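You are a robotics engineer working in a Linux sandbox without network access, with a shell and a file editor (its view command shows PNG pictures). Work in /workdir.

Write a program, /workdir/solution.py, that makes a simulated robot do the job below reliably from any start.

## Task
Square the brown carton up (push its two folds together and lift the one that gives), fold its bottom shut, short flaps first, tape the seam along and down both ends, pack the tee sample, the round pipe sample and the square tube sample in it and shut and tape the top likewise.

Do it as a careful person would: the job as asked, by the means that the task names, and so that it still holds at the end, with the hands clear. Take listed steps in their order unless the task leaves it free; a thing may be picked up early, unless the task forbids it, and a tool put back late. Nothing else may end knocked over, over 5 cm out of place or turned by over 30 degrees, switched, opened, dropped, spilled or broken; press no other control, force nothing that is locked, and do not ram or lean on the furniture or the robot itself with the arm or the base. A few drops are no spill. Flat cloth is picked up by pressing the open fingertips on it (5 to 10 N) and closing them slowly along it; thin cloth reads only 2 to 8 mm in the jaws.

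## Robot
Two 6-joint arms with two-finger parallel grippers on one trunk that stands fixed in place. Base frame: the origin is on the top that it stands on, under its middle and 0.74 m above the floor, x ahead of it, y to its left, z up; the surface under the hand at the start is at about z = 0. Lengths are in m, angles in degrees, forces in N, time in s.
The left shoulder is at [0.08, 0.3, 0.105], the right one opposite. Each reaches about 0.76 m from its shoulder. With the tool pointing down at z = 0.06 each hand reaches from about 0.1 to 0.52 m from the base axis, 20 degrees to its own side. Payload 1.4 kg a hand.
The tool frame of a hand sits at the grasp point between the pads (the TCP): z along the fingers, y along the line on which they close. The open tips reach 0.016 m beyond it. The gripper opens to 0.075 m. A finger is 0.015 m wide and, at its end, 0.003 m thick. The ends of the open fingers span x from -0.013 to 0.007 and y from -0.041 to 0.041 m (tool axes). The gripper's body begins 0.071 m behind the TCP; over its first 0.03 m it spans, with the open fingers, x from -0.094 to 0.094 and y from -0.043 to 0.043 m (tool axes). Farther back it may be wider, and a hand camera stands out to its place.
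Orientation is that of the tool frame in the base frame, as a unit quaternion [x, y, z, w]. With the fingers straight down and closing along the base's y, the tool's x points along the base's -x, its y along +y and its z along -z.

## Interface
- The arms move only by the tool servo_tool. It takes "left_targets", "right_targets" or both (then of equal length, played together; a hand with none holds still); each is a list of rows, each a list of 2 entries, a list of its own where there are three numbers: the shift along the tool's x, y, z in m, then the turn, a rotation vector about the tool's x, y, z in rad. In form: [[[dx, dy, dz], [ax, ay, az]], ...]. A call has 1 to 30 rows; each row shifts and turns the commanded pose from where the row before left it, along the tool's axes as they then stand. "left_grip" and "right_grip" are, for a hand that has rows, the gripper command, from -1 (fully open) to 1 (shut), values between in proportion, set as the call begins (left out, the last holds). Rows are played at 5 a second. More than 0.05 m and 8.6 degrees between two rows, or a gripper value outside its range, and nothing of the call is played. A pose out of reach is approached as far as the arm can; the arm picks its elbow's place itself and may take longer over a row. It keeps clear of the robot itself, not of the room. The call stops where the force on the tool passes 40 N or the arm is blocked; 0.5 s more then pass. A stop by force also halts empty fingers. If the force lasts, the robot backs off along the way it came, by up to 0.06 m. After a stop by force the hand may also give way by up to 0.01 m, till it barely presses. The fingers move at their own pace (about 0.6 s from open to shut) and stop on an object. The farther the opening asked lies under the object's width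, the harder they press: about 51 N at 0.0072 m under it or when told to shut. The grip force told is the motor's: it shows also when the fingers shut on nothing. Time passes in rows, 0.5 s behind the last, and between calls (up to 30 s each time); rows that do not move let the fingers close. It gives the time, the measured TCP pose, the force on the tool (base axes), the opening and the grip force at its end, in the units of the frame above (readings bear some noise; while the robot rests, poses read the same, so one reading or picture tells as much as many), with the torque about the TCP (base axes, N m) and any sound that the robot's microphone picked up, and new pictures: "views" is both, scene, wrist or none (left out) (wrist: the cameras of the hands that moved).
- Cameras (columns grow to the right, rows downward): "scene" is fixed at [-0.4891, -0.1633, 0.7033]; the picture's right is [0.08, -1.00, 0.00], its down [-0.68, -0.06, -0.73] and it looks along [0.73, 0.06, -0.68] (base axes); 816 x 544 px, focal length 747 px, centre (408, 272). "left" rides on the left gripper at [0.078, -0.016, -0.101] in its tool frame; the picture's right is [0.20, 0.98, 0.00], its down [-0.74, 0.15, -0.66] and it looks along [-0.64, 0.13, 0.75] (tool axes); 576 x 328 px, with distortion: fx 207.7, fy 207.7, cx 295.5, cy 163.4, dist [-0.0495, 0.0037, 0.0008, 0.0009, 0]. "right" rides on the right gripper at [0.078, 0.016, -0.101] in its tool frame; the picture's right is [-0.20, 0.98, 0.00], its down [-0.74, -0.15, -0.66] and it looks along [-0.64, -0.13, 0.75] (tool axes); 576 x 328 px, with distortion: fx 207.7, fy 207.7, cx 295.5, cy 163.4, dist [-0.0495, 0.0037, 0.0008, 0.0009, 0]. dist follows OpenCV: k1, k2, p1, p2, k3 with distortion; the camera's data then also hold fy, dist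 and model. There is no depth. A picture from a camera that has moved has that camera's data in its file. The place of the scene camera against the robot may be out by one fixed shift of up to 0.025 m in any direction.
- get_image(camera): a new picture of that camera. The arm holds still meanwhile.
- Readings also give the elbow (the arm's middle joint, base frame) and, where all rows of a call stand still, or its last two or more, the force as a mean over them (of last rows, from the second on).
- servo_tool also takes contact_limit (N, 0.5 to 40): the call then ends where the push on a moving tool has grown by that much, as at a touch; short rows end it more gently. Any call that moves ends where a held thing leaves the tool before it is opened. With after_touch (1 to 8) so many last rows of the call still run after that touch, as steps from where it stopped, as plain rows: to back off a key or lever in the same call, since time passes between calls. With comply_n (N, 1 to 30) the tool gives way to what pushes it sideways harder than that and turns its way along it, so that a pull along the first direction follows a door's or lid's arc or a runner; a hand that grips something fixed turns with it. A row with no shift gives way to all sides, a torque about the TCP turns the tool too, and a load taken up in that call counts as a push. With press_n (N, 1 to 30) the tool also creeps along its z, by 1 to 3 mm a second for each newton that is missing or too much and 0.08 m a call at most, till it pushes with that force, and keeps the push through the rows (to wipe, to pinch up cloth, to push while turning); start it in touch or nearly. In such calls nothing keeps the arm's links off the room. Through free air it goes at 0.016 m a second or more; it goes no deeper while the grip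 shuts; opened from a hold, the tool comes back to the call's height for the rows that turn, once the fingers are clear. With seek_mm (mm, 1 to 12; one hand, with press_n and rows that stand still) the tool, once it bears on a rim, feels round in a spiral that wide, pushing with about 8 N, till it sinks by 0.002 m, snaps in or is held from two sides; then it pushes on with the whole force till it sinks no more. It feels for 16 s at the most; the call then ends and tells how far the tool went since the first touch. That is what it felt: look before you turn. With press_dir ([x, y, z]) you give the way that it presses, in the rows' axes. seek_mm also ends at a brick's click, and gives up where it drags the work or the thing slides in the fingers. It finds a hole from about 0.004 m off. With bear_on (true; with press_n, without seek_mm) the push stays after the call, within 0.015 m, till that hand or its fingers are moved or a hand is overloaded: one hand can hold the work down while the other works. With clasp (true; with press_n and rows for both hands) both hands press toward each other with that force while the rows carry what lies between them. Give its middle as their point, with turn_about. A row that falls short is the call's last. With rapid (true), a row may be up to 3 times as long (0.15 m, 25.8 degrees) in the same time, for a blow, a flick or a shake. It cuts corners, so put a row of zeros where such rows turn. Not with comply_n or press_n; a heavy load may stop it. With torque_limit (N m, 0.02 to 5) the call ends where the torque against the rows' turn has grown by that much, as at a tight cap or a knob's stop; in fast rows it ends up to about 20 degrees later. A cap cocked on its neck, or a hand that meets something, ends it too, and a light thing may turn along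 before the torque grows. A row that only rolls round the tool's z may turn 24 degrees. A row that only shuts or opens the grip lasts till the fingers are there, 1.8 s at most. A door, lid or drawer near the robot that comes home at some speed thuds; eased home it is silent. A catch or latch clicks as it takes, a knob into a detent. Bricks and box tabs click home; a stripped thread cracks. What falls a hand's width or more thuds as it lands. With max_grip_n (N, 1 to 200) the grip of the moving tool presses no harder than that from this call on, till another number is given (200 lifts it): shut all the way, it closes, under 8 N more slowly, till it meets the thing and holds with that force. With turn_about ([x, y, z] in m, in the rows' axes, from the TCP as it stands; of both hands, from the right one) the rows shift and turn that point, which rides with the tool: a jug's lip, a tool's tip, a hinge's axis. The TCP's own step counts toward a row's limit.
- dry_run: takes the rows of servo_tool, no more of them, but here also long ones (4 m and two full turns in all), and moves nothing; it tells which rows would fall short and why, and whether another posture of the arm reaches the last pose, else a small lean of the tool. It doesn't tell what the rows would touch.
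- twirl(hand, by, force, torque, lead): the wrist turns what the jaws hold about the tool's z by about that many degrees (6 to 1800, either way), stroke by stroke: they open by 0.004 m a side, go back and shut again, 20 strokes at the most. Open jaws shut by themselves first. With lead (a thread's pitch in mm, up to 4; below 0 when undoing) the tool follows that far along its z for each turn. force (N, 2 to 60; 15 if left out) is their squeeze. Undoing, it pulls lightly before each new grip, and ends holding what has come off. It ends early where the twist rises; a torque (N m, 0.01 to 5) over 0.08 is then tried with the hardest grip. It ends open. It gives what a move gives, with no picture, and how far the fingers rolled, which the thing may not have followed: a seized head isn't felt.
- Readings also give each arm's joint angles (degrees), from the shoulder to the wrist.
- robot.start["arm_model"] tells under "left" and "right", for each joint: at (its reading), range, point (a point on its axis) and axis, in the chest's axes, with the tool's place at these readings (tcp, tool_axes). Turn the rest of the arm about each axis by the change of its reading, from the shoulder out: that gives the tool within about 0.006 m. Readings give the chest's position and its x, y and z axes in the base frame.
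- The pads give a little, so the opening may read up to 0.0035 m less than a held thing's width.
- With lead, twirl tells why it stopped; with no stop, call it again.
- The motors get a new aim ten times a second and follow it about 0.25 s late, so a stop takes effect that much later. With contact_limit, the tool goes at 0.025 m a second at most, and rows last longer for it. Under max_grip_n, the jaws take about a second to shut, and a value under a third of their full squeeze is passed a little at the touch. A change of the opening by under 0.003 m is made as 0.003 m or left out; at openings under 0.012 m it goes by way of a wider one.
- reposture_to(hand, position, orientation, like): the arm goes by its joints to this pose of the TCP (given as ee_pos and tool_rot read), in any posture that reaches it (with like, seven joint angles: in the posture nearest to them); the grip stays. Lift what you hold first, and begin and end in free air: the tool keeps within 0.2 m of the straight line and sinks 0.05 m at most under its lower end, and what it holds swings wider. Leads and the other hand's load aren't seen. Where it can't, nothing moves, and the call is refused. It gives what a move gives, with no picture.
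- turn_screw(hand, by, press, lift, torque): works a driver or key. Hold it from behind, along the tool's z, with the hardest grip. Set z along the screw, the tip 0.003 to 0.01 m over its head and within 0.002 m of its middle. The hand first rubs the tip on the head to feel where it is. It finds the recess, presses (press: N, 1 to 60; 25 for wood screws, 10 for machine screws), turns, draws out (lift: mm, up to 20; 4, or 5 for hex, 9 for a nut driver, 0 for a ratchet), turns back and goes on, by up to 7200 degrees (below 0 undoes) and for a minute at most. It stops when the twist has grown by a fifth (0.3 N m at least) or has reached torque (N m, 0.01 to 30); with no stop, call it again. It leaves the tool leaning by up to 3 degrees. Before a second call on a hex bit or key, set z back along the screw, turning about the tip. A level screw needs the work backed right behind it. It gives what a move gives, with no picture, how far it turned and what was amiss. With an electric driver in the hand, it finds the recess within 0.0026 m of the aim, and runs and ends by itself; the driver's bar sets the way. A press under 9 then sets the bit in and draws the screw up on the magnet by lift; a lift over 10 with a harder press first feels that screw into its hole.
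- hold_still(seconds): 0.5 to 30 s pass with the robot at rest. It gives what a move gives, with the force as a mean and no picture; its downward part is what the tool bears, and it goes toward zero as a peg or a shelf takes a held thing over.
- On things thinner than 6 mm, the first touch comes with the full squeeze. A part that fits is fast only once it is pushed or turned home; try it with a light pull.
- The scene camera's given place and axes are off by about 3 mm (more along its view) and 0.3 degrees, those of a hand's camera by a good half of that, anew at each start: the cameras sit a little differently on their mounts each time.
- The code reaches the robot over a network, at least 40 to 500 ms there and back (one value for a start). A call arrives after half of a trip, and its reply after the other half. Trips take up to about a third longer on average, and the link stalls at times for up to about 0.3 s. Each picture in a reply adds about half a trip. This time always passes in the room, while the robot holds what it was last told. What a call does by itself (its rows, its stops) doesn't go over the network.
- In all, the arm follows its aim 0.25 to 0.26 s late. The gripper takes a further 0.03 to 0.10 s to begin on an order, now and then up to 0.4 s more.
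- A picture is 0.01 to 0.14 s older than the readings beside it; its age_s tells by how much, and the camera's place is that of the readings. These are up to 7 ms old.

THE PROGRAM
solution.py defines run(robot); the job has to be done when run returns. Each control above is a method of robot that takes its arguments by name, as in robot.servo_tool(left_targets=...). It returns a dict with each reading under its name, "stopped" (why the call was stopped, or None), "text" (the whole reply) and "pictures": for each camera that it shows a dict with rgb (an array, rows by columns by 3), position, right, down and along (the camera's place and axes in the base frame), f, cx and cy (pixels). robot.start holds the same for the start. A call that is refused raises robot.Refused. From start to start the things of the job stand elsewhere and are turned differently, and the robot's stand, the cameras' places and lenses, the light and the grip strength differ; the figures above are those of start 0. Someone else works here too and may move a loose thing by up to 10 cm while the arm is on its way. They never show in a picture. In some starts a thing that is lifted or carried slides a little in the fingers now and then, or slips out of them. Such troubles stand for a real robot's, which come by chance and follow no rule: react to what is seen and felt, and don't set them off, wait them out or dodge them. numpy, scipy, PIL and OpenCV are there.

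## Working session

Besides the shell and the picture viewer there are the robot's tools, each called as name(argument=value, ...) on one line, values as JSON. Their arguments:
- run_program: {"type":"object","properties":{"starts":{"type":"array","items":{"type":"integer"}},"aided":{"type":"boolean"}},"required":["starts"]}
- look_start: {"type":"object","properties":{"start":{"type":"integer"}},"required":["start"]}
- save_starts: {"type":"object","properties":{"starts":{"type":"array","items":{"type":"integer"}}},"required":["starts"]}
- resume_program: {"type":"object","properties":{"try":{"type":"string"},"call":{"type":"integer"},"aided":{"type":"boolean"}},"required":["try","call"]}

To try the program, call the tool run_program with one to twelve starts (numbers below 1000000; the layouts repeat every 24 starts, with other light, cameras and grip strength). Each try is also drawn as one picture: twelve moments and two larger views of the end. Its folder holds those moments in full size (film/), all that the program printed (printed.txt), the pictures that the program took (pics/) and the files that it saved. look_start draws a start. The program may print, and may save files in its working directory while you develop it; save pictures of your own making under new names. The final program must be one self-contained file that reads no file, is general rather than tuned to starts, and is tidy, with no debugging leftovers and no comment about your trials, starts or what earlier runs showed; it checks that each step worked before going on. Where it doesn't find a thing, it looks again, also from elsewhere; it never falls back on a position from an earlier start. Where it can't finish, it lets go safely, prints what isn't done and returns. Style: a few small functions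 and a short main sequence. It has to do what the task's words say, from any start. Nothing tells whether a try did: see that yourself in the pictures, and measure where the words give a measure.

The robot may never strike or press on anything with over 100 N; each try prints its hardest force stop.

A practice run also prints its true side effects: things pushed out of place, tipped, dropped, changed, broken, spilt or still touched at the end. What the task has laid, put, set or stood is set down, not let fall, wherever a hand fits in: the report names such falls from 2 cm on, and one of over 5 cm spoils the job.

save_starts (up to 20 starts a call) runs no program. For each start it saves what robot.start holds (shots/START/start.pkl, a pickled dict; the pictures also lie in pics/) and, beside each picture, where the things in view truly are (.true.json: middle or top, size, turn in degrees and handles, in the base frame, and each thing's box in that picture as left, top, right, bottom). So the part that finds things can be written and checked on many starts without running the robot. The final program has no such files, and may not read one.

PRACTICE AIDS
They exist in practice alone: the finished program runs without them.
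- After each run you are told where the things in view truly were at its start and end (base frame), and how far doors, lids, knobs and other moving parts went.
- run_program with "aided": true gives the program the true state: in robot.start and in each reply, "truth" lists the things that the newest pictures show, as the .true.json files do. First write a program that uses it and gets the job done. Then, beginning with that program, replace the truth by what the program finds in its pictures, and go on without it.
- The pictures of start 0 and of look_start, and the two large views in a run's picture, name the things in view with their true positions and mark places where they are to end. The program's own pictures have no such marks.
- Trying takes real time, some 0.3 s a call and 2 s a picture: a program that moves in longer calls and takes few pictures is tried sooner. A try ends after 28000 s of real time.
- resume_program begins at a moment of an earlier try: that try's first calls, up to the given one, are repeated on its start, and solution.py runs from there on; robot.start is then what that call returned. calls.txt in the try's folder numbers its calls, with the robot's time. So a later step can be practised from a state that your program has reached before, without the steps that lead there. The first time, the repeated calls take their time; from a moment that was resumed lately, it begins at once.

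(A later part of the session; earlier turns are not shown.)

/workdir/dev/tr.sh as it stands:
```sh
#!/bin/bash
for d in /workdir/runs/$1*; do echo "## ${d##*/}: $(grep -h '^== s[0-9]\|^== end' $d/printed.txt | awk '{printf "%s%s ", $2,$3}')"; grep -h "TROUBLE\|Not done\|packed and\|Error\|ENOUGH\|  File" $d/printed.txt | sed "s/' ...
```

```bash
cd /workdir && cat src/f_handle.py src/y_main.py
```

```text
# ---------------------------------------------------------------- handling things

REST = {L: V(-75, -35, 95, 60, 0, 0), R: V(-45, -35, 95, 60, 0, 0)}


def withdraw(b, h):
    b.travel(h, fk(h, REST[h]))


def bring(b, goals, gaps=()):
    """Takes the hands to their goals one after the other, the second first out of the way if need be."""
    for i, (h, goal) in enumerate(goals.items()):
        idle = not i and not b.push[OTHER[h]]
        gap = dict(gaps).get(h)
        if idle and b.room(h, ik(h, goal)[0], list(b.solids), tips=.03) < min(.015, b.fit(h, [goal], ['arm'], None)):
            withdraw(b, OTHER[h])
        try:
            b.travel(h, goal, gap)
        except Blocked:
            if not idle:
                raise
            withdraw(b, OTHER[h])
            b.travel(h, goal, gap)


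def see(b, *guesses, least=.6):
    """Finds a thing anew and gives the guess that fits. Where the cameras don't show it, they look from elsewhere."""
    thing, views = guesses[0], b.look()
    middle, found = xf(thing.pose, Z * (.1 if thing.name == 'carton' else .02)), find(b, guesses, views, least=least)
    for i, (h, slant, roll) in enumerate(((R, .6, 0), (L, .7, 0), (R, 1, 70), (L, 1, -70), (R, .3, -70))):
        if not found and not b.push[h] + b.borne[h] and norm(middle - BASE[h]) < .85:
            b.solids[thing.name] = [part for guess in guesses for part in guess.solids(guess.x)]
            with suppress(Blocked):
                views += glance(b, h, middle, slant, .3, roll) + b.look('scene')
                span, enough = tuple(thing.span + V(.02, .02, 3) * i), least - (least - .45) * i / 4
                found = find(b, guesses, views, span, least=enough) or find(b, guesses, views[-2:], span, least=least)
    found = found or find(b, guesses, views, least=.38)
    if not found:
        note(b, thing)
        raise Trouble(f'the {thing.name} is not to be seen')
    return found


def inspect(b, thing):
    """Finds a small thing anew from close by."""
    with suppress(Blocked):
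        b.peer(R, xf(thing.pose, Z * .02), unit((thing.pose[:3, 3] - BASE[R]) * (1, 1, 0)) * .5 - Z, .24)
    see(b, thing)


def approach(b, thing, plan, gaps=()):
    """Brings the hands to the poses of plan(), and does so anew if the thing has been moved meanwhile."""
    for _ in range(4):
        before = thing.pose
        bring(b, plan(), gaps)
        in_view = find(b, [thing], b.look(), least=.5)
        if not in_view:
            see(b, thing, least=.5)
        moved, turned = dist(thing.pose, before)
        if moved < .012 and (wrap(turned, 180) ** 2 < 36 or isinstance(thing, Pipe)):
            return None if in_view else bring(b, plan(), gaps)
    raise Trouble(f'the {thing.name} does not stay put')


def clearance(b, P, skip=()):
    """How far the points of a thing stay from the robot's stand and from other things."""
    return np.min([g.min(-1) for g in off_stand(P, .012).values()] + [outside(P, 0, b.obstacles(skip))], 0)


def backed(M, by=.03):
    """The tool pose from which to go to M."""
    return shift(M, (Z - M[..., :3, 2]) * by)


def eased(M, h=R):
    """The hand's pose M, leaning outward where its wrist would have to bend too far."""
    q = ik(h, M)[0]
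    lean = rz(q[..., 0]) @ ry(-.6 * np.clip(q[..., 3] - 78, 0, 20)) @ rz(-q[..., 0])
    return T(M[..., :3, 3], lean @ M[..., :3, :3])


def unladen(b, **solids):
    """The robot as it would be with empty hands, and with these obstacles changed."""
    other = copy(b)
    other.load, other.solids = dict.fromkeys(BASE, NOTHING), {**b.solids, **solids}
    return other


def grasp_room(b, thing, M, opening, skip=()):
    return b.fit(R, [M, eased(backed(M))], (thing.name, 'arm', *skip), opening)


def best_grasp(b, thing, upright=False, skip=()):
    """How much room the right hand has to take the thing, by which grasp, and how that is varied."""
    def best(grasp):
        def room(*x):
            return grasp_room(b, thing, thing.pose @ grasp.pose(*x), grasp.opening, skip)

        x = choose(room, grasp.usual, grasp.span, .006 if thing is b.gun else .012)
        return min(room(*x), .012) - .0001 * norm(x - grasp.usual) / 5, grasp, x

    return max(map(best, thing.grasps(upright)), key=lambda choice: choice[0])


def pick(b, thing, upright=False):
    """Takes the thing with the right hand."""
    def plan():
        choice[:] = _, grasp, x = best_grasp(b, thing, upright)
        return {R: eased(backed(thing.pose @ grasp.pose(*x)))}

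    choice = []
    approach(b, thing, plan, {R: thing.grasps(upright)[0].opening})
    above, (room, grasp, x) = plan()[R], choice
    print('#grasp', thing.name, I(x * V(1000, 1, 1, 1)), round(float(room), 3))
    if room < -.008:
        raise Blocked(f'no room to take the {thing.name}')
    if dist(above, b.goal[R])[1] > 20:
        bring(b, {R: above})
    M = thing.pose @ grasp.pose(*x)
    b.move(R, lerp(M, above, .6))
    b.settle(R)
    b.move(R, M, .01)
    b.settle(R)
    b.grip(R, 1)
    b.say('grip', R)
    if abs(b.gap(R) + .001 - grasp.width) > .004:
        raise Trouble(f'the {thing.name} was missed')
    if thing.home is None:
        thing.home = thing.x.copy()
    b.held = thing, inv(grasp.pose(*x * (1, 0, 1, 0)))
    b.load[R] = np.c_[xf(b.held[1], thing.balls[:, :3]), thing.balls[:, 3]]
    b.borne[R] = [(Z * thing.weight, b.load[R][:4, :3].mean(0) * .6 + b.held[1][:3, 3] * .4)]
    del b.solids[thing.name]
    b.move(R, above, .012)


def lower(b, M):
    """Lowers what the right hand holds till it stands, with the hand at about M."""
    b.move(R, lerp(M, eased(shift(M, Z * .06)), .33), .02)
    b.settle(R)
    b.move(R, shift(M, Z * .008), .006)
    b.borne[R] = []
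    b.move(R, shift(b.touch(R, M), Z * -.001))
    b.say('set', R)


def release(b, wider):
    """Opens the right hand by so much, and notes where the thing from it is."""
    thing, hold = b.held
    pose = b.pose(R) @ hold
    thing.x = V(*pose[:2, 3], yaw_of(pose))
    b.held, b.load[R], b.borne[R] = None, NOTHING, []
    note(b, thing)
    b.grip(R, jaws(min(b.gap(R) + wider, .075)))


def put(b, pose):
    """Sets what the right hand holds down on the bench."""
    M = pose @ inv(b.held[1])
    bring(b, {R: eased(shift(M, Z * .06))})
    lower(b, M)
    release(b, .035)
    b.move(R, eased(backed(b.goal[R])), .015)


def free_spot(b, usual, span, zone=(), need=lambda pose: 1):
    """A pose on the open bench and outside the zone where the right hand can set what it holds, and the room there."""
    def room(x, y, yaw):
        pose = flat(x, y, yaw)
        P, r = xf(pose, thing.balls[:, :3]), thing.balls[:, 3]
        inland = (b.bench[1] - P[..., :4, :] @ b.bench[0].T).min((-1, -2)) - .045
        M = pose @ inv(hold)
        return np.minimum(need(pose), np.min([inland, outside(P, r, b.obstacles()) - .01, outside(P, r, zone) + .015,
                                              grasp_room(bare, thing, M, .06), ik(R, shift(M, Z * .012))[1] / 400], 0))

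    (thing, hold), bare = b.held, unladen(b)
    x = choose(room, usual, span, .012)
    print('#spot', thing.name, I(x * MM), round(float(room(*x)), 3))
    return flat(*x), room(*x)


def within(thing, zone):
    return outside(xf(thing.pose, thing.balls[:, :3]), thing.balls[:, 3], zone) < -.012


def set_aside(b, thing, zone):
    """Moves the thing out of the zone, if it lies there."""
    if within(thing, zone):
        pick(b, thing)
        place = b.pose(R) @ b.held[1]
        put(b, free_spot(b, (*place[:2, 3], yaw_of(place)), (.35, .35, 90), zone)[0])
        see(b, thing, least=.5)


# ---------------------------------------------------------------- the job

STEPS = (('finding the things', survey), ('making room', make_room), ('squaring the carton up', square_up),
         ('turning it bottom up', turn_bottom_up), ('folding its bottom', shut), ('taping its bottom', tape),
         ('turning it upright', turn_upright), ('packing the tee', lambda b: pack(b, Tee)),
         ('packing the pipe', lambda b: pack(b, Pipe)), ('packing the tube', lambda b: pack(b, Tube)),
         ('folding its top', shut), ('taping its top', tape), ('putting things back', tidy))


def unload(b):
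    """Sets down what the right hand still holds."""
    if b.held:
        put(b, free_spot(b, b.held[0].x, (.1, .1, 45))[0])


def let_go(b):
    """Takes the force off, backs the hands away and sets down what the right one holds."""
    b.relax(L, R)
    if b.held and b.gap(R) < .002:
        release(b, .03)
    for h in BASE:
        with suppress(Trouble):
            b.goal[h] = b.pose(h)
            if not (h == R and b.held) and b.now[h + '_gripper_force'] > 10 and b.gap(h) > .0005:
                b.grip(h, jaws(min(b.gap(h) + .02, .075)))
            b.move(h, eased(backed(b.goal[h], .025), h), .01)
    with suppress(Trouble):
        withdraw(b, L)
    with suppress(Trouble):
        unload(b)
        withdraw(b, R)


def review(b):
    """Finds the carton anew after a trouble, whatever has become of it."""
    c, guesses = b.carton, []
    if c.height == LYING and not c.lower.any():
        guesses = [c.but(angle=a) for a in (2, 30, 55, 90)] + [c.but(FOLDING, 88, height=BOTTOM_UP)]
    elif c.height == LYING or (c.height == BOTTOM_UP and c.x[4:].min() > 80):
        guesses = turned(c.but(FOLDING))
    b.carton, views = see(b, c, *guesses), b.look()
    for i in range(4) if b.carton.height else ():
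        guesses = [b.carton.folded(i, a) for a in ((3, 70), (3, 55, 92))[i % 2] if abs(a - b.carton.x[4 + i]) > 30]
        b.carton = find(b, [b.carton] + guesses, views, (.01, .01, 3)) or b.carton
    if b.carton.x[4 + FAR] < 38:                         # the short flaps may not be far enough in
        b.carton.x[4:] = np.minimum(b.carton.x[4:], 75)


def attempt(b, step):
    """Does a step, up to four times over; gives the last trouble if it never worked."""
    for again in range(4):
        try:
            if again and step is not survey:
                unload(b)
                review(b)
            return step(b)
        except Trouble as why:
            trouble = why
            b.oops(why)
            let_go(b)
    return trouble


def job(b):
    for i, (name, step) in enumerate(STEPS):
        if i < b.done: continue
        trouble = attempt(b, step)
        if trouble:
            print(f'Not done: {", ".join(name for name, _ in STEPS[i:])} ({trouble}).')
            return
        b.done = i + 1; b.mark(f's{i}')
        if i == b.last: return
    print('The carton is packed and taped.')
```

```bash
cd /workdir && cat src/g_square.py
```

```text
# ---------------------------------------------------------------- squaring the carton up and turning it over

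# Where both arms can work on the carton: to open it, to tip it up, to fold its flaps and to tape it.
OPENING, TIPPING = flat(.255, -.18, -56), flat(.312, -.255, -97)
FOLDING, TAPING = flat(.31, -.2, -50), flat(.325, -.21, -53)


def fold(angle):
    """The fold that rises, in the frame of the lying carton."""
    return V(LONG, 0, WALL) + ry(-angle)[..., 0] * 2 * SHORT


def upright_tip(C, p, tilt, out=28, at=END):
    """Shut fingers with their flat toward -x, the hand leaning toward +x by tilt and toward -y by out."""
    return C @ T(p, ry(tilt) @ rx(out) @ pointing(0, 90, -90)) @ T(-at)


def anchor(C, z=0):
    return tip(C, (-.122, 0, z), -24, 56, -90)


PAW = V(.002, .0375, .016)      # the end of one of the open fingers


def astride(C, angle, up=0, off=0):
    """Open fingers astride the rising fold, one on the roof and one behind the wall."""
    behind = max(0, WALL / np.sin(rad(angle)) - .014 / np.tan(rad(angle))) + off
    return upright_tip(C, fold(angle) + V(behind - .0728, 0, WALL + .001 + up), 14, 18, PAW)


def finger(C, x, y, head, pitch, z=.012):
    return tip(C, V(x, y, z), head, pitch, -90)


def drag(b, goal):
    """Slides the flat carton to the goal under a fingertip of each hand."""
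    def room(h, *x):
        return b.fit(h, [finger(C, *x, z) for C in (b.carton.pose, goal) for z in (.01, .05)], ('carton', 'arm'))

    def plan():
        for h, usual in ((L, (-.06, .02, 0, 75)), (R, (.1, .03, 0, 98))):
            spots[h] = choose(lambda *x: room(h, *x), usual, (.04, .06, 40, 23), .02)
        return {h: finger(b.carton.pose, *spots[h], .05) for h in BASE}

    spots = {}
    approach(b, b.carton, plan, {L: 0, R: 0})
    C = b.carton.pose
    for h in BASE:
        b.goal[h] = b.touch(h, finger(C, *spots[h]))
        b.press(h, -4 * Z)
    paths = {h: [M @ inv(C) @ b.goal[h] for M in line(C, goal, .012, 3)] for h in BASE}
    b.push = {h: [(unit((paths[h][-1] - b.goal[h])[:3, 3]) * 2 - 4 * Z, END)] for h in BASE}
    b.follow(paths, .006, 3)
    b.relax(L, R)
    b.moves({h: shift(b.pose(h), Z * .04) for h in BASE})
    b.carton = see(b, b.carton.but(goal))


def push_folds(b, height):
    """Pushes the two folds of the flat carton together and lifts the right one, which gives."""
    approach(b, b.carton, lambda: {L: anchor(b.carton.pose, .04),
                                   R: upright_tip(b.carton.pose, (.293, 0, .03), 28)}, {L: 0, R: 0})
    C = b.carton.pose
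    u = C[:3, 0]
    b.move(L, anchor(C, .02))
    b.settle(L)
    b.goal[L] = b.touch(L, anchor(C, .004))
    for force in (7, 14):
        b.press(L, -force * Z)
    z = xf(b.touch(R, upright_tip(C, (.293, 0, 0), 28)), END)[2] + height
    b.move(R, upright_tip(C, (.293, 0, z + .006), 28))
    b.move(R, upright_tip(C, (.28, 0, z), 28))
    b.settle(R)
    C = C @ T(X * -.004)                                 # it slides up to the left finger
    b.move(R, upright_tip(C, (.25, 0, z), 28), .005)
    for angle, force in ((2, 5), (2, 10), (2, 16), (2, 22), (2, 28), (5, 28), (8, 28), (11, 26), (15, 24), (20, 20),
                         (28, 16), (38, 12), (50, 9), (62, 7), (76, 5), (90, 4)):
        b.push = {L: [(u * force * .8 - Z * max(14, force * .7), END)],
                  R: [(C[:3, :3] @ unit(V(-LONG, 0, WALL) - fold(angle)) * force, END)]}
        p = fold(angle) - fold(2) + V(.25 + .01 * min(1, (angle - 2) / 30), 0, z)
        b.play({R: line(b.goal[R], upright_tip(C, p, np.clip(32 - .6 * angle, -3, 28)), .006), L: [b.goal[L]] * 2})
        if angle == 2 and xf(inv(C) @ b.pose(R), END)[0] < .238:       # it has passed over the fold
            break
    b.hold(20 if angle > 2 else 1)
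    b.relax(R)
    if angle > 2:
        b.play({R: [upright_tip(C, fold(a) + V(.0003 * (90 - a), 0, 0), -3) for a in range(86, 14, -4)]})
    b.nudge(R, u * .02 + Z * .03)
    b.relax(L)
    b.nudge(L, Z * .03 - u * .01)
    b.carton = see(b, *[b.carton.but(angle=a) for a in (40, 25, 55, 2)])


def lean_over(b):
    """Leans the half open carton over to the other side and holds it there, so that it springs back to square."""
    approach(b, b.carton, lambda: {L: anchor(b.carton.pose @ T(-X * .004), .03),
                                   R: eased(astride(b.carton.pose, b.carton.x[3], .035, .015))}, {L: 0, R: .075})
    C, now = b.carton.pose, b.carton.x[3]
    u = C[:3, 0]

    def lean(steps):
        for a, along, down in steps:
            if a > now:
                b.push[R] = [(-u * along, PAW * (1, -1, 1)), (-Z * down, PAW)]
                b.move(R, astride(C, a), .008)

    b.goal[L] = b.touch(L, anchor(C, .004))
    b.press(L, -7 * Z)
    b.move(R, astride(C, now, .008, .012), .008)
    b.settle(R)
    b.move(R, astride(C, now, -.003, .012), .004)
    C = C @ T(X * -.004)
    lean([(now + 5, 2, 0), (55, 3, 0), (70, 3, 0), (82, 4, 1), (89, 4, 3), (92, 3, 10), (94, 2, 19)])
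    b.relax(L)
    b.nudge(L, (Z - u) * .02)
    note(b, b.carton.but(angle=93))
    withdraw(b, L)
    lean([(102, 0, 16), (115, 0, 9), (130, 0, 5), (138, 0, 4)])
    b.hold(30)
    b.hold(25)
    b.relax(R)
    b.play({R: [astride(C, a, .005 + (134 - a) * .0001) for a in range(134, 84, -4)]})
    b.move(R, eased(shift(b.goal[R], u * .03 + Z * .006)))
    b.move(R, eased(shift(b.goal[R], u * .085)))
    b.carton = see(b, *[b.carton.but(angle=a) for a in (90, 75, 55)])


def square_up(b):
    for height in (.009, .008, .011, .009, .007):
        for _ in range(3):
            if b.carton.x[3] < 12 and (V(*dist(b.carton.pose, OPENING)) > (.015, 5)).any():
                drag(b, OPENING)
        if b.carton.x[3] < 12:
            push_folds(b, height)
    for _ in range(3):
        if 12 < b.carton.x[3] < 78:
            lean_over(b)
    if not 78 <= b.carton.x[3] < 102:
        raise Trouble('the carton is not square')


SIDE = {L: -1, R: 1}
PINS = {L: (0, 20, 0), R: (135, 25, 0)}     # how the fingers usually point at the end walls


def pin(h, F, off, *angles):
    """A fingertip on an end wall; F lies midway between the two walls."""
    return tip(F, X * SIDE[h] * (LONG + WALL + .001 + off), *angles)


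def pin_room(b, h, way, angles, skip):
    """How well a hand that points so fits on the end wall all along the way, with only its tip touching."""
    poses = [pin(h, way[0], .025, *angles)] + [pin(h, F, 0, *angles) for F in way]
    return np.minimum(b.fit(h, poses, skip, force=way[0][..., :3, 0] * -6 * SIDE[h]),
                      skim(h, pointing(*angles), X * SIDE[h]) / 800)


def clasp(b, course, force):
    """Holds the carton between a fingertip on each end wall, and takes their middle through the frames of course()."""
    def plan():
        way = course()
        for h, usual in PINS.items():
            angles[h] = choose(lambda *x: pin_room(b, h, way, x, ('carton', 'arm')), usual, (45, 40, 180), .02)
        print('#pins', {h: (I(a), round(float(pin_room(b, h, way, a, ('carton', 'arm'))), 3)) for h, a in angles.items()})
        return {h: pin(h, way[0], .025, *angles[h]) for h in BASE}

    angles = {}
    approach(b, b.carton, plan, {L: 0, R: 0})
    way = course()
    b.moves({h: pin(h, way[0], .015, *angles[h]) for h in BASE})
    b.settle(L, R)
    b.moves({h: pin(h, way[0], 0, *angles[h]) for h in BASE}, .008)
    for F, G in zip([way[0]] + way, way):
        b.push = {h: [(-SIDE[h] * G[:3, 0] * force, END)] for h in BASE}
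        b.play({h: [pin(h, M, 0, *angles[h]) for M in line(F, G, .008, 2) + [G] * 2] for h in BASE})
        b.say('pin', L, R)
        if norm(xf(b.pose(L), END) - xf(b.pose(R), END)) < 2 * LONG - .02:
            break
    b.relax(L, R)
    b.hold(2)
    b.moves({h: pin(h, G, .025, *angles[h]) for h in BASE}, .008)


def slide(b, goal, within=(.012, 4)):
    """Slides the open carton to the goal. The fingers press a little aslant, so that it stays square."""
    def course():
        c = b.carton
        F = T(Z * max(c.height - .02, .07), rz((c.x[3] - 90) / 3)) if c.height else T(ry(-c.x[3])[:, 0] * .05, ry(-3))
        return [M @ F for M in (c.pose, lerp(c.pose, aim, .5), aim)]

    aim = goal
    for _ in range(3):
        if (V(*dist(b.carton.pose, goal)) > within).any():
            clasp(b, course, 3.5 if b.samples else 8)
            b.carton = see(b, b.carton.but(goal))
            if (V(*dist(b.carton.pose, aim)) < (.025, 10)).all():
                aim = lerp(goal, aim @ inv(b.carton.pose) @ goal, .7)


def nip(C, angle, slant, x, off=0):
    """Jaws on the near edge of the lying carton's roof, coming in aslant from the left."""
    return C @ T(fold(angle) + V(x - LONG, -.107 - off, WALL / 2), rz(-slant) @ frame(Y, -X)) @ T(Z * -off)


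def tipped(C, angle):
    """The lying carton's frame when it has been tipped away from the robot and still touches the bench."""
    return C @ T(Z * (.126 * np.sin(rad(angle)) + .079 * np.cos(rad(angle))), rx(-angle)) @ T(Z * -.079)


def nip_room(b, C, slant, x):
    poses = [nip(C, 90, slant, x, .028)] + [nip(tipped(C, a), 90, slant, x) for a in (0, 30)]
    corner = xf(inv(nip(T(), 90, slant, x)), (-.112, -.1215, .156))[..., 0]
    return np.minimum(b.fit(L, poses, ['carton'], .04), corner - .001)


def stand_up(b, goal):
    """Takes the lying carton by its near flap and stands it at the goal, bottom up."""
    def plan():
        grasp[:] = choose(lambda *x: nip_room(b, b.carton.pose, *x), (58, -.04), (20, .06), .02)
        return {L: nip(b.carton.pose, b.carton.x[3], *grasp, .03)}

    grasp = np.zeros(2)
    withdraw(b, R)
    approach(b, b.carton, plan, {L: .04})
    c = b.carton
    b.move(L, plan()[L])
    b.settle(L)
    b.move(L, nip(c.pose, c.x[3], *grasp), .01)
    b.settle(L)
    b.grip(L, 1)
    b.say('nip', L)
    b.press(L, Z * -2.5)
    b.follow({L: [nip(c.pose, a, *grasp) for a in np.arange(c.x[3], 108, 2)]}, .01, 2)
    b.say('lean', L)
    b.relax(L)
    b.play({L: [nip(c.pose, a, *grasp) for a in range(106, 90, -2)]})
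    b.say('back', L)
    b.push[L] = [(Z * 1.2, Z * .09)]
    way = [shift(tipped(lerp(c.pose, goal, (a / 90) ** 2), a), Z * min(a / 1500, .01)) for a in range(2, 91, 2)]
    b.play({L: [nip(C, 92, *grasp) for C in way]})
    b.settle(L)
    b.say('over', L)
    b.relax(L)
    b.nudge(L, Z * -.012, .003)
    b.say('down', L)
    b.grip(L, jaws(.03))
    b.move(L, nip(tipped(goal, 90), 92, *grasp, .03), .01)
    b.carton = see(b, c.but(goal, 88, height=BOTTOM_UP), c, c.but(goal))


def turn_bottom_up(b):
    for _ in range(3):
        if b.carton.height == LYING:
            slide(b, TIPPING)
            stand_up(b, FOLDING)
    if b.carton.height != BOTTOM_UP:
        raise Trouble('the carton does not stand')


def turned(c):
    """What may become of the carton that is turned off its open top."""
    return [c.but(angle=90, upper=np.zeros(4), lower=SHUT, height=h) for h in (UPRIGHT, LYING)] + [c]


def turn_upright(b):
    """Lifts the carton by two points off its middle, so that it swings round, and sets it down on its taped bottom."""
    def course():
        if b.carton.height == LYING:
            first, *way = (-.033, .07), (0, .128), (0, .128), (0, .1), (.009, .083)
        else:
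            first, *way = (-.037, .098), (0, .162), (0, .162), (-.035, .15), (.05, .124), (.037, .078)
        return [b.carton.pose @ T((0, *first))] + [goal @ T((0, *p)) for p in way]

    goal = FOLDING @ flat(-.012, .01, -8)
    for _ in range(4):
        if b.carton.height != UPRIGHT:
            clasp(b, course, 7)
            b.carton = see(b, *turned(b.carton.but(goal)))
    if b.carton.height != UPRIGHT:
        raise Trouble('the carton is not upright')
    slide(b, TAPING)
```

```bash
cd /workdir && cat src/h_flaps.py src/k_pack.py
```

```text
# ---------------------------------------------------------------- folding the flaps

RIGHT, FAR, LEFT, NEAR = range(4)


def spot(c, i, angle, reach=.057, along=0):
    """A frame on the outside of upper flap i (or of its wall): x out of the card, z away from the hinge."""
    return c.poses(c.x)[i] @ T(V(WALL / 2, 0, HINGE[i]), ry(-angle)) @ T((WALL / 2, along, reach))


def poke(c, F, off, angles, at=END):
    """The tool pose that has this point of the fingers over the spot F."""
    return T(xf(F, X * off), c.pose[:3, :3] @ pointing(*angles)) @ T(-at)


def finger_way(b, h, i, end, along, usual, span, gap=0, other=None):
    """Gives the pose of a finger on flap i for any angle, such that the hand clears the flaps on either side."""
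    c, start = b.carton, b.carton.x[4 + i]
    beside = [part for k, part in enumerate(c.solids(c.x)) if (k - i) % 2 and k % 4 != LEFT]

    def pose(angle, off, x):
        return poke(c, spot(c, i, angle, .057 + 2 * off * (gap > 0), along), off, x, END + Y * gap / 2)

    def room(*x):
        poses = [pose(start, .02, x)] + [pose(a, 0, x) for a in np.linspace(start, end, 4)]
        gaps = [b.apart(h, ik(h, M)[0], [other], 0) + .015 for M in poses[2:] if other is not None]
        return np.min(gaps + [b.fit(h, poses, ('carton', 'arm'), gap, beside),
                              skim(h, poses[0][..., :3, :3], spot(c, i, end)[:3, 0]) / 800 + .02], 0)

    best = choose(room, usual, span, .015)
    print('#way', h, I(best), round(float(room(*best)), 3))
    return lambda angle, off=0: pose(angle, off, best)


STANCE = {LEFT: ((0, 12, 0), (2, 25, 2), .06), RIGHT: ((135, 25, 0), (45, 40, 150), 0),
          NEAR: ((90, 42, 0), (45, 40, 150), 0)}      # of a hand that backs up a wall: angles, their span, opening


def backstop(b, h, i, along, others):
    """Gives the pose of the fingertips by wall i, clear of the other hand at these poses."""
    c, (usual, span, gap) = b.carton, STANCE[i]
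    F = spot(c, i, 0, -.016, along)

    def room(*x):
        poses = [poke(c, F, off, x) for off in (0, .02)]
        return np.min([b.fit(h, poses, ('carton', 'arm'), gap, force=-7 * F[:3, 0]),
                       b.apart(h, ik(h, poses[0])[0], others, 0), skim(h, poses[0][..., :3, :3], F[:3, 0]) / 800], 0)

    best = choose(room, usual, span, .015)
    print('#stop', h, I(best), round(float(room(*best)), 3))
    return lambda off: poke(c, F, off, best)


def sprung(angle):
    """Where a flap comes to rest that has been held at this angle."""
    return .78 * angle - 25


def bend(b, h, i, way, end, force, answer, firm, gap=0):
    """Folds flap i under a finger and holds it till the crease has set.

    The other hand meets the force with answer; the hands in firm keep their places against it."""
    c, other, start = b.carton, OTHER[h], b.carton.x[4 + i]
    b.move(h, way(start, .004), .008)
    b.settle(h)
    angles = np.linspace(start, end, int((end - start) / 14) + 2)
    for a, z in zip(angles, angles[1:]):
        F = -spot(c, i, min(z, 120))[:3, 0] * force * min(1, .45 + (z - start) / 55)
        b.push = {h: [(F, END + Y * gap / 2)], other: [(answer(F), END)]}
        b.follow({h: [way(k) for k in np.linspace(a, z, 4)[1:]], **{k: [b.goal[k]] for k in firm}}, .006, 2)
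    for _ in range(2):
        b.hold(28)
    b.say('held', h, other)
    b.relax(h, *firm)
    free = sprung(end) - 10
    b.play({h: [way(a) for a in np.arange(end, free, -4)] + [way(free, .015)], other: [b.goal[other]]})


def check_flap(b, i, end):
    """Looks whether flap i has stayed folded. Where a long one has not, the short ones have been in its way."""
    c = b.carton
    angles = (sprung(end), 25, 3) if i in (FAR, NEAR) else (sprung(end), 3)
    b.carton = see(b, *[c.folded(i, a) for a in angles])
    if i in (FAR, NEAR) and b.carton.x[4 + i] < 30:
        b.carton.x[[4 + LEFT, 4 + RIGHT]] = 75
    elif dist(c.pose, b.carton.pose)[0] > .025:         # the carton has given way instead
        b.carton.x[4 + i] = min(b.carton.x[4 + i], 75)


def fold_against(b, h, i, wall, end, force, along, usual, span, gap=0):
    """Folds flap i with one hand while a fingertip of the other backs the carton up at this wall."""
    other, start = OTHER[h], b.carton.x[4 + i]

    def plan():
        way = finger_way(b, h, i, end, along, usual, span, gap)
        stop = backstop(b, other, wall, -along, [way(a) for a in np.linspace(start, end, 4)])
        ways[:] = way, stop
        return {other: stop(.02), h: way(start, .02)}

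    ways = []
    approach(b, b.carton, plan, {h: gap, other: STANCE[wall][2]})
    bring(b, plan())
    b.settle(L, R)
    (way, stop), out = ways, spot(b.carton, wall, 0)[:3, 0]
    b.move(other, stop(.001), .008)
    bend(b, h, i, way, end, force, lambda F: -out * .8 * max(0, F @ out), [other], gap)
    b.move(other, stop(.02), .01)
    check_flap(b, i, end)


def by_far_flap(c, back):
    """Jaws on the left edge of the far flap while that still stands up."""
    return poke(c, spot(c, FAR, c.x[4 + FAR], .022, .083 + back), -WALL / 2, (0, 30, 0))


def fold_pinched(b, i, end, force, usual, span):
    """The right hand folds flap i while the left one holds the carton by its far flap."""
    def plan():
        ways[:] = [finger_way(b, R, i, end, .02, usual, span, other=by_far_flap(b.carton, 0))]
        return {L: by_far_flap(b.carton, .045), R: ways[0](b.carton.x[4 + i], .02)}

    ways = []
    approach(b, b.carton, plan, {L: .04, R: 0})
    bring(b, plan())
    b.settle(L, R)
    b.move(L, by_far_flap(b.carton, 0), .01)
    b.settle(L)
    b.grip(L, 1)
    b.say('pinch', L)
    if b.gap(L) < .0012:
        raise Trouble('the far flap was missed')
    bend(b, R, i, ways[0], end, force, lambda F: F * (-.8, -.8, 0), [L])
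    b.grip(L, jaws(.035))
    b.move(L, by_far_flap(b.carton, .045), .01)
    check_flap(b, i, end)


def on_top(c, x, y, z, head=0, pitch=48):
    """Fingers on the shut flaps."""
    return tip(c.pose, V(x, y, c.height + HINGE[FAR] + WALL / 2 + .003 + z), head, pitch, 0)


def fold_held(b, i, end, force, usual, span):
    """The right hand folds flap i while the left one holds the carton down by its far flap."""
    def plan():
        ways[:] = [finger_way(b, R, i, end, .012, usual, span, other=on_top(b.carton, *hold, 0))]
        return {L: on_top(b.carton, *hold, .065), R: ways[0](b.carton.x[4 + i], .02)}

    ways, hold = [], (-.04, .033)
    approach(b, b.carton, plan, {L: 0, R: 0})
    bring(b, plan())
    b.settle(L, R)
    c = b.carton
    b.move(R, ways[0](c.x[4 + i]), .008)
    for z, push in ((.035, 0), (.02, 4), (.008, 8), (0, 13), (0, 17)):
        b.push[L] = [(-Z * push, END)]
        b.move(L, on_top(c, *hold, z), .005)
    b.say('down', L)
    if (b.goal[L] - b.pose(L))[2, 3] > .025:
        raise Trouble('the left hand has slipped off the carton')
    bend(b, R, i, ways[0], end, force, lambda F: F * (-.6, -.6, 0) - 17 * Z, [])
    b.relax(L)
    b.move(L, on_top(c, *hold, .065), .006)
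    check_flap(b, i, end)


def fold_free(b, i, end, force, usual, span):
    """The right hand folds flap i of a carton that its load holds in place."""
    def plan():
        ways[:] = [finger_way(b, R, i, end, 0, usual, span)]
        return {R: ways[0](b.carton.x[4 + i], .02)}

    ways = []
    withdraw(b, L)
    approach(b, b.carton, plan, {R: 0})
    bring(b, plan())
    b.settle(R)
    bend(b, R, i, ways[0], end, force, lambda F: 0 * F, [])
    b.relax(L)
    check_flap(b, i, end)


def shut(b):
    """Folds the upper flaps in. The short ones go first, and well past flat, since they spring back."""
    for _ in range(14):
        flaps, loaded = b.carton.x[4:], b.carton.height == UPRIGHT
        if flaps[RIGHT] > 35:
            slide(b, TAPING if loaded else FOLDING, (.025, 7))
        if flaps[RIGHT] < 35:
            fold_against(b, R, RIGHT, LEFT, 120, 7, 0, (20, 70, 0), (50, 15, 180))
        elif flaps[LEFT] < 35:
            fold_against(b, L, LEFT, RIGHT, 98, 6.5, 0, (0, 62, 0), (20, 15, 20))
        elif flaps[LEFT] < 85 and loaded:
            fold_free(b, LEFT, 152, 7, (107, 76, 90), (60, 25, 180))
        elif flaps[LEFT] < 85:
            fold_against(b, R, LEFT, LEFT, 152, 7, 0, (107, 76, 90), (60, 25, 180))
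        elif flaps[RIGHT] < 85 and loaded:
            fold_free(b, RIGHT, 155, 7, (20, 70, 0), (50, 15, 180))
        elif flaps[RIGHT] < 85:
            fold_pinched(b, RIGHT, 155, 7, (20, 70, 0), (50, 15, 180))
        elif flaps[FAR] < 38:
            fold_against(b, L, FAR, NEAR, 92, 10, .03, (0, 40, 0), (10, 22, 10), .04)
        elif flaps[NEAR] < 38:
            fold_held(b, NEAR, 92, 10, (75, 38, 0), (40, 30, 150))
        else:
            return
    raise Trouble('the flaps do not stay folded')


# ---------------------------------------------------------------- packing

BERTHS = {Tee: (.047, 10), Pipe: (-.047, 0), Tube: (.005, 0)}     # across the carton, and how the hand leans there


def fetch(b, thing):
    """Takes a sample straight from above. One that lies too far off for that is first set down nearer."""
    for _ in range(3):
        see(b, thing, least=.5)
        if best_grasp(b, thing, True)[0] > .002:
            return pick(b, thing, True)
        if best_grasp(b, thing, skip=(Gun.name, *b.samples))[0] < -.002:
            draw_near(b)
        bring_closer(b, thing)
    raise Trouble(f'the {thing.name} cannot be taken from above')


def pack(b, kind):
    """Sets a sample down in the middle of the carton's length, where the short flaps will pass over it."""
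    def inside(y, z, lean):
        return b.carton.pose @ T((0, y, z), rx(lean) @ pointing(0, 90))

    thing, (y, lean) = b.samples[kind.name], BERTHS[kind]
    withdraw(b, L)
    fetch(b, thing)
    approach(b, b.carton, lambda: {R: inside(.005, .24, 19)})
    b.settle(R)
    M = inside(y, .007, lean) @ T(-b.held[1][:3, 3] * (0, 1, 1))
    way = [inside(.005, .24, 19), inside(.005, .17, 8), inside(0, .125, 0), shift(M, Z * .045)]
    for pose in way:
        b.move(R, pose, .015)
        b.settle(R)
        b.say('in', R)
    lower(b, M)
    if dist(b.pose(R), M)[0] > .016:
        raise Trouble(f'the {thing.name} does not go down into the carton')
    release(b, .009)
    del b.samples[thing.name], b.solids[thing.name]
    for pose in way[::-1]:
        b.move(R, pose, .015)
```

```bash
cd /workdir && cat src/j_bench.py; dev/tr.sh 088 200
```

```text
# ---------------------------------------------------------------- making room on the bench

FOOT = grid(np.linspace(-.21, .21, 15), (-.096, 0, .096), [.015])     # of the leaflet
HOOK = V(.153, -.052, .053)     # the rim of the gun's roller


def leaflet_room(b, M, P, radii=0):
    """How far the leaflet, at the poses M, stays from these balls."""
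    return outside(xf(inv(M), P), radii, b.leaflet.solids(np.zeros(3)))


def by_edge(h, M, up, pitch, off=0):
    """Jaws on the side edge of the leaflet's face."""
    return M @ Leaflet.parts[0] @ T(V(.2 * SIDE[h], 0, up), pointing(180 * (h == R), pitch)) @ T(Z * -off)


def move_leaflet(b, need, usual, span):
    """Takes the leaflet by an edge and slides it to a pose near the usual one for which need(pose) is above 0."""
    def room(h, x, y, yaw, up, pitch):
        M = flat(x, y, yaw)
        hand = [by_edge(h, place, up, pitch, off) for place in (b.leaflet.pose, M) for off in (0, .04)]
        folded = ik(h, np.stack(np.broadcast_arrays(*hand)))[0][..., 2].max(0)
        return np.min([need(M), b.fit(h, hand, ('leaflet', 'arm'), .03) * 5 + .01, (170 - folded) / 300,
                       outside(xf(M, FOOT), 0, b.obstacles(['leaflet'])) * 5], 0)

    def plan():
        choices = [(h, choose(lambda *x: room(h, *x), (*usual, .13, 15), (*span, .1, 13), .02)) for h in BASE]
        choice[:] = h, x = max(choices, key=lambda c: min(room(c[0], *c[1]), .015) - .03 * norm(c[1][:2] - usual[:2]))
        print('#leaflet', h, I(x * V(1000, 1000, 1, 1000, 1)), round(float(room(h, *x)), 3))
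        return {h: by_edge(h, b.leaflet.pose, *x[3:], .04)}

    choice = []
    approach(b, b.leaflet, plan, {L: .03, R: .03})
    (h, x), start = choice, b.leaflet.pose
    b.move(h, by_edge(h, start, *x[3:], .035))
    b.settle(h)
    b.move(h, by_edge(h, start, *x[3:]), .01)
    b.settle(h)
    b.grip(h, 1)
    b.say('edge', h)
    if b.gap(h) > .001:
        if b.leaflet.home is None:
            b.leaflet.home = b.leaflet.x.copy()
        b.follow({h: [by_edge(h, M, *x[3:]) for M in line(start, flat(*x[:3]), .01, 1.5)]})
        b.say('slid', h)
        b.relax(h)
        b.leaflet.x = x[:3]
        note(b, b.leaflet)
    b.grip(h, jaws(.03))
    b.move(h, by_edge(h, b.leaflet.pose, *x[3:], .04), .01)
    see(b, b.leaflet, least=.45)


def rake(b, thing):
    """Draws a far sample nearer with the nose of the gun that the right hand holds; tells whether there was room."""
    def hook(turn, lean, drawn, z):
        head = deg(np.arctan2(*(p - BASE[R])[1::-1]))
        u = rz(head + turn)[..., 0]
        behind = abs(u @ thing.pose[:3, :3]) @ thing.half + .022 - drawn
        axes = rz(head) @ ry(90 - lean) @ rx(180) @ rz(9)
        return T(p + u * behind[..., None] + Z * z, axes) @ T(-HOOK) @ inv(b.held[1])

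    def room(turn, first, last, drawn):
        poses = [hook(turn, *at, z) for at in ((first, 0), (last, drawn)) for z in (.005, .07)]
        lane = p + Z * .01 + V(1, .7, .4)[:, None] * (poses[2] - poses[0])[..., None, :3, 3]
        return np.minimum(b.fit(R, poses, (thing.name, 'arm')), outside(lane, .02, b.obstacles([thing.name])))

    p = thing.pose[:3, 3]
    usual = 0, 18, 10, np.clip(distance(thing) - .5, .11, .16)
    turn, first, last, drawn = x = choose(room, usual, (35, 22, 25, .04), .015)
    print('#rake', thing.name, I(x * V(1, 1, 1, 1000)), round(float(room(*x)), 3))
    if room(*x) < -.01:
        return False
    bring(b, {R: hook(turn, first, 0, .08)})
    b.say('hover', R)
    with suppress(Short):
        b.move(R, hook(turn, first, 0, -.014), .005)
    z = (b.pose(R) - hook(turn, first, 0, 0))[2, 3]
    b.say(f'hook {z:.3f}', R)
    with suppress(Short):
        b.play({R: line(hook(turn, first, .003, min(z, .015)), hook(turn, last, drawn, min(z, .015) + .003), .006)})
    b.say('raked', R)
    step = (drawn - .02) * unit((hook(turn, 0, .1, 0) - hook(turn, 0, 0, 0))[:2, 3])
    b.solids[thing.name] = [part for t in (0, .33, .67, 1) for part in thing.solids(thing.x + V(*step * t, 0))]
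    thing.x[:2] += step * .6
    with suppress(Short):
        b.nudge(R, Z * .07, .015)
    return True


def lane(thing):
    """The strip of the bench along which a far sample is drawn."""
    return box(flat(*thing.x[:2], deg(np.arctan2(*(thing.x[:2] - BASE[R][:2])[::-1]))), (-.2, -.07, -1), (0, .07, 1))


def draw_near(b, zone=()):
    """Rakes the samples one by one, each over a clear bench, till the right hand reaches them all."""
    for _ in range(7):
        far = out_of_reach(b)
        if not far:
            return
        lanes = [lane(thing) for thing in far]
        for thing in sorted(b.samples.values(), key=distance):
            if thing not in far and within(thing, lanes):
                with suppress(Blocked):
                    bring_closer(b, thing, [*zone, *lanes])
        pick(b, b.gun)
        check_hold(b)
        raked = next((thing for thing in far if rake(b, thing)), far[0])
        del lanes[far.index(raked)]
        put(b, free_spot(b, b.gun.x, (.35, .35, 90), [*zone, *lanes])[0])
        for thing in far:
            if norm(thing.x[:2] - raked.x[:2]) < .2:
                inspect(b, thing)


def foreseen(b):
    """The robot as it will be when the carton stands open for packing."""
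    carton = b.carton if b.carton.height == UPRIGHT else turned(b.carton.but(TAPING))[0]
    return unladen(b, carton=carton.solids(carton.x))


def bring_closer(b, thing, zone=()):
    """Sets a sample down outside the zone, if possible where it can be taken straight from above."""
    others = [other for other in (b.gun, *b.samples.values()) if other is not thing]
    if best_grasp(b, thing)[0] < 0:
        _, grasp, x = best_grasp(b, thing, skip=[other.name for other in others])
        P, radii, _, _ = b.balls(R, ik(R, thing.pose @ grasp.pose(*x))[0], grasp.opening)
        for other in others:
            set_aside(b, other, [*zone, *[box(T(p), [-r - .015] * 3, [r + .015] * 3) for p, r in zip(P, radii)]])
    pick(b, thing)
    usual, later = (.5, -.35, yaw_of(b.pose(R) @ b.held[1])), foreseen(b)
    for again in ([g.pose(*g.usual) for g in thing.grasps(True)], [inv(b.held[1])]):
        spot, room = free_spot(b, usual, (.25, .35, 90), zone, lambda pose: np.max(
            [grasp_room(later, thing, pose @ M, .06) for M in again], 0) - .006)
        if room > 0:
            break
    put(b, spot)
    see(b, thing, least=.5)


def work_zone(b):
    """The part of the bench that the carton is going to pass over, with room for the right hand at its end."""
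    def area(M, x0, x1, y0, y1):
        return box(M, (x0, y0, -1), (x1, y1, 1))

    flats = [lerp(b.carton.pose, OPENING, t) for t in (.2, .6, 1)]
    tubes = [lerp(OPENING, TIPPING, t) for t in (.5, 1)] + [FOLDING, TAPING]
    return ([area(M, -.12, .265, -.13, .13) for M in flats] + [area(OPENING, .2, .335, -.1, .06)]
            + [area(M, -.12, .12, -.13, .13) for M in tubes] + [area(M, 0, .2, -.07, .07) for M in tubes])


def distance(thing):
    return norm(thing.x[:2] - BASE[R][:2])


def out_of_reach(b):
    """The samples that lie too far off for the right hand, the nearest first."""
    return [thing for thing in sorted(b.samples.values(), key=distance)
            if distance(thing) > .53 and best_grasp(unladen(b), thing, skip=(Gun.name, *b.samples))[0] < .007]


def arm_room(b):
    """Balls that fill the arms where they come near the leaflet: at the carton, and out at the samples."""
    hands = [(L, anchor(OPENING)), (L, on_top(b.carton.but(TAPING, height=UPRIGHT), -.035, .06, 0, -42, 45))]
    lanes = []
    for thing in b.samples.values():
        room, grasp, x = best_grasp(b, thing, skip=list(b.solids))
        if room < .007:
            lanes.append((np.linspace(BASE[R], V(*thing.x[:2], .06), 12), [.06] * 12))
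        elif distance(thing) > .45:
            hands.append((R, thing.pose @ grasp.pose(*x)))
    return [np.concatenate(part) for part in zip(*[b.balls(h, ik(h, M)[0], 0)[:2] for h, M in hands], *lanes)]


def make_room(b):
    """Gets the leaflet and the small things out of the carton's way, and the samples within reach."""
    def need(M):
        return np.minimum(leaflet_room(b, M, *arms), outside(xf(M, FOOT), 0, zone) + .006)

    arms, zone = arm_room(b), work_zone(b)
    for least in (-.007, -.012, -.02):
        if need(b.leaflet.pose) < least:
            with suppress(Blocked):
                move_leaflet(b, need, b.leaflet.x, (.3, .3, 35))
    b.mark('leaflet')
    zone.append(solid(T(), [-Y], [.12]))
    draw_near(b, zone)
    set_aside(b, b.gun, zone[:-1])
    for thing in sorted(b.samples.values(), key=distance):
        if within(thing, zone[:-1]) or best_grasp(foreseen(b), thing, skip=(Gun.name, *b.samples))[0] < .002:
            bring_closer(b, thing, zone)


def astray(thing):
    return thing.home is not None and (V(*dist(thing.pose, flat(*thing.home))) > (.035, 20)).any()


def tidy(b):
    """Puts back what was moved, first sliding the carton from the leaflet's place, and takes the hands away."""
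    def room(x, y, yaw):
        C = flat(x, y, yaw)
        P = xf(C, grid(np.linspace(-.114, .114, 5), (-.08, .08), (0, .1)))
        pins = [pin_room(b, h, [C @ T(Z * .07)], usual, ('carton', 'arm', 'leaflet')) for h, usual in PINS.items()]
        return np.min([leaflet_room(b, flat(*b.leaflet.home), P) + .015, clearance(b, P, ('carton', 'leaflet'))] + pins, 0)

    for _ in range(3):
        if astray(see(b, b.gun)):
            pick(b, b.gun)
            put(b, free_spot(b, b.gun.home, (.02, .02, 12))[0])
        if astray(b.leaflet):
            slide(b, flat(*choose(room, b.carton.x[:3], (.15, .15, 35), .015)))
            corners = marks(b.carton.shapes, b.carton.poses(b.carton.x))
            move_leaflet(b, lambda M: leaflet_room(b, M, corners) + .01, b.leaflet.home, (.02, .02, 14))
    for h in BASE:
        withdraw(b, h)
    if astray(b.gun) or astray(b.leaflet):
        raise Trouble('not everything is back in its place')
## 088_start0: s0@32 s1@71 s2@182 s3@225 end@449 
T #416 the left hand cannot reach there [shut:1864 fold_held:1810 approach:1238 bring:1206 travel:784]
T #427 the left hand cannot reach there [shut:1864 fold_held:1810 approach:1238 bring:1206 travel:784]
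T #438 the left hand cannot reach there [shut:1864 fold_held:1810 approach:1238 bring:1206 travel:784]
T #449 the left hand cannot reach there [shut:1864 fold_held:1810 approach:1238 bring:1206 travel:784]
ENOUGH
## 088_start11: s0@30 s1@78 s2@224 s3@288 s4@555 s5@708 s6@764 s7@810 s8@862 s9@942 s10@1142 s11@1286 s12@1359 end@1359 
T #79 no free way for the left hand [square_up:1509 drag:1423 approach:1238 bring:1206 travel:784 set_out:797]
T #1309 no free way for the left hand [tidy:2245 move_leaflet:2064 approach:1238 bring:1206 travel:784 set_out:797]
The carton is packed and taped.
## 088_start12: s0@44 s1@302 end@438 
T #92 a hand fell short [make_room:2219 draw_near:2140 <genexpr>:2140 rake:2105 bring:1201 travel:787 set_out:802 play:2421]
T #233 a hand fell short [make_room:2219 draw_near:2140 <genexpr>:2140 rake:2105 bring:1201 travel:787 set_out:802 play:2421]
T #415 the arms would meet the robot [square_up:1514 lean_over:1485 press:661 move:643 play:2421 play:619]
T #438 the arms would meet the robot [square_up:1514 lean_over:1485 press:661 move:643 play:2421 play:619]
ENOUGH
## 088_start14: s0@32 s1@257 s2@409 end@462 
T #172 the square tube sample was missed [make_room:2219 draw_near:2137 bring_closer:2162]
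T #420 the arms would meet the robot [turn_bottom_up:1631 slide:1571 clasp:1545 approach:1238 bring:1206 travel:784 set_out:802 play:2421 play:619]
T #441 the arms would meet the robot [turn_bottom_up:1631 slide:1571 clasp:1545 approach:1238 bring:1206 travel:784 set_out:802 play:2421 play:619]
T #462 the arms would meet the robot [turn_bottom_up:1631 slide:1571 clasp:1545 approach:1238 bring:1206 travel:784 set_out:802 play:2421 play:619]
ENOUGH
## 088_start15: s0@38 s1@125 s2@243 s3@292 s4@539 s5@715 s6@772 s7@860 s8@983 s9@1040 s10@1235 s11@1383 s12@1435 end@1435 
The carton is packed and taped.
## 088_start17: s0@33 s1@137 s2@249 s3@298 s4@568 s5@717 s6@757 s7@808 s8@893 s9@980 s10@1598 end@1705 
T #826 the round pipe sample was missed [<lambda>:2299 pack:2276 fetch:2262]
T #1455 the flaps do not stay folded []
T #1668  1 (left hand): the arm was blocked (hand on something outside) [tape:2021 hold_seam:1904 play:2421]
T #1705  2 (right hand): the arm was blocked (hand on something outside) [tape:2013 pick:1306 settle:675 play:2421]
ENOUGH
## 088_start18: s0@34 s1@81 s2@196 s3@246 s4@496 s5@656 s6@714 s7@799 s8@856 s9@941 s10@1146 s11@1284 s12@1295 end@1295 
The carton is packed and taped.
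## 088_start20: s0@32 s1@220 s2@477 s3@534 end@838 
T #223  24 (left hand): the arm was blocked [square_up:1509 drag:1423 approach:1238 bring:1201 travel:784 set_out:802 play:2421]
T #816 the left hand cannot reach there [shut:1864 fold_held:1810 approach:1238 bring:1206 travel:784]
T #827 the left hand cannot reach there [shut:1864 fold_held:1810 approach:1238 bring:1206 travel:784]
T #838 the left hand cannot reach there [shut:1864 fold_held:1810 approach:1238 bring:1206 travel:784]
ENOUGH
## 088_start4: s0@32 s1@110 s2@228 s3@275 s4@510 s5@682 s6@740 s7@824 s8@875 s9@964 s10@1166 s11@1307 s12@1318 end@1318 
The carton is packed and taped.
## 088_start5: s0@34 s1@61 s2@182 s3@229 s4@458 s5@639 s6@679 s7@763 s8@862 s9@947 s10@1155 s11@1357 s12@1398 end@1398 
T #1315  8 (left hand): the arm was blocked [tape:2025 withdraw:1190 travel:784 set_out:802 play:2421]
The carton is packed and taped.
## 088_start7: s0@30 s1@181 s2@305 s3@358 s4@619 s5@935 s6@992 s7@1045 end@1113 
T #770 the tape does not cover the seam []
T #1063  1 (right hand): the force on the tool passed its limit at 40 N (the readings are from after the stop) [<lambda>:2299 pack:2276 fetch:2265 bring_closer:2162 pick:1306 settle:675 play:2421]
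T #1088  1 (right hand): the force on the tool passed its limit at 40 N (the readings are from after the stop) [<lambda>:2299 pack:2276 fetch:2265 bring_closer:2162 pick:1306 settle:675 play:2421]
T #1113  1 (right hand): the force on the tool passed its limit at 40 N (the readings are from after the stop) [<lambda>:2299 pack:2276 fetch:2265 bring_closer:2162 pick:1306 settle:675 play:2421]
ENOUGH
## 088_start8: s0@30 s1@86 s2@204 s3@251 s4@509 s5@683 s6@723 s7@775 s8@869 s9@989 s10@1197 s11@1342 s12@1353 end@1353 
The carton is packed and taped.
```

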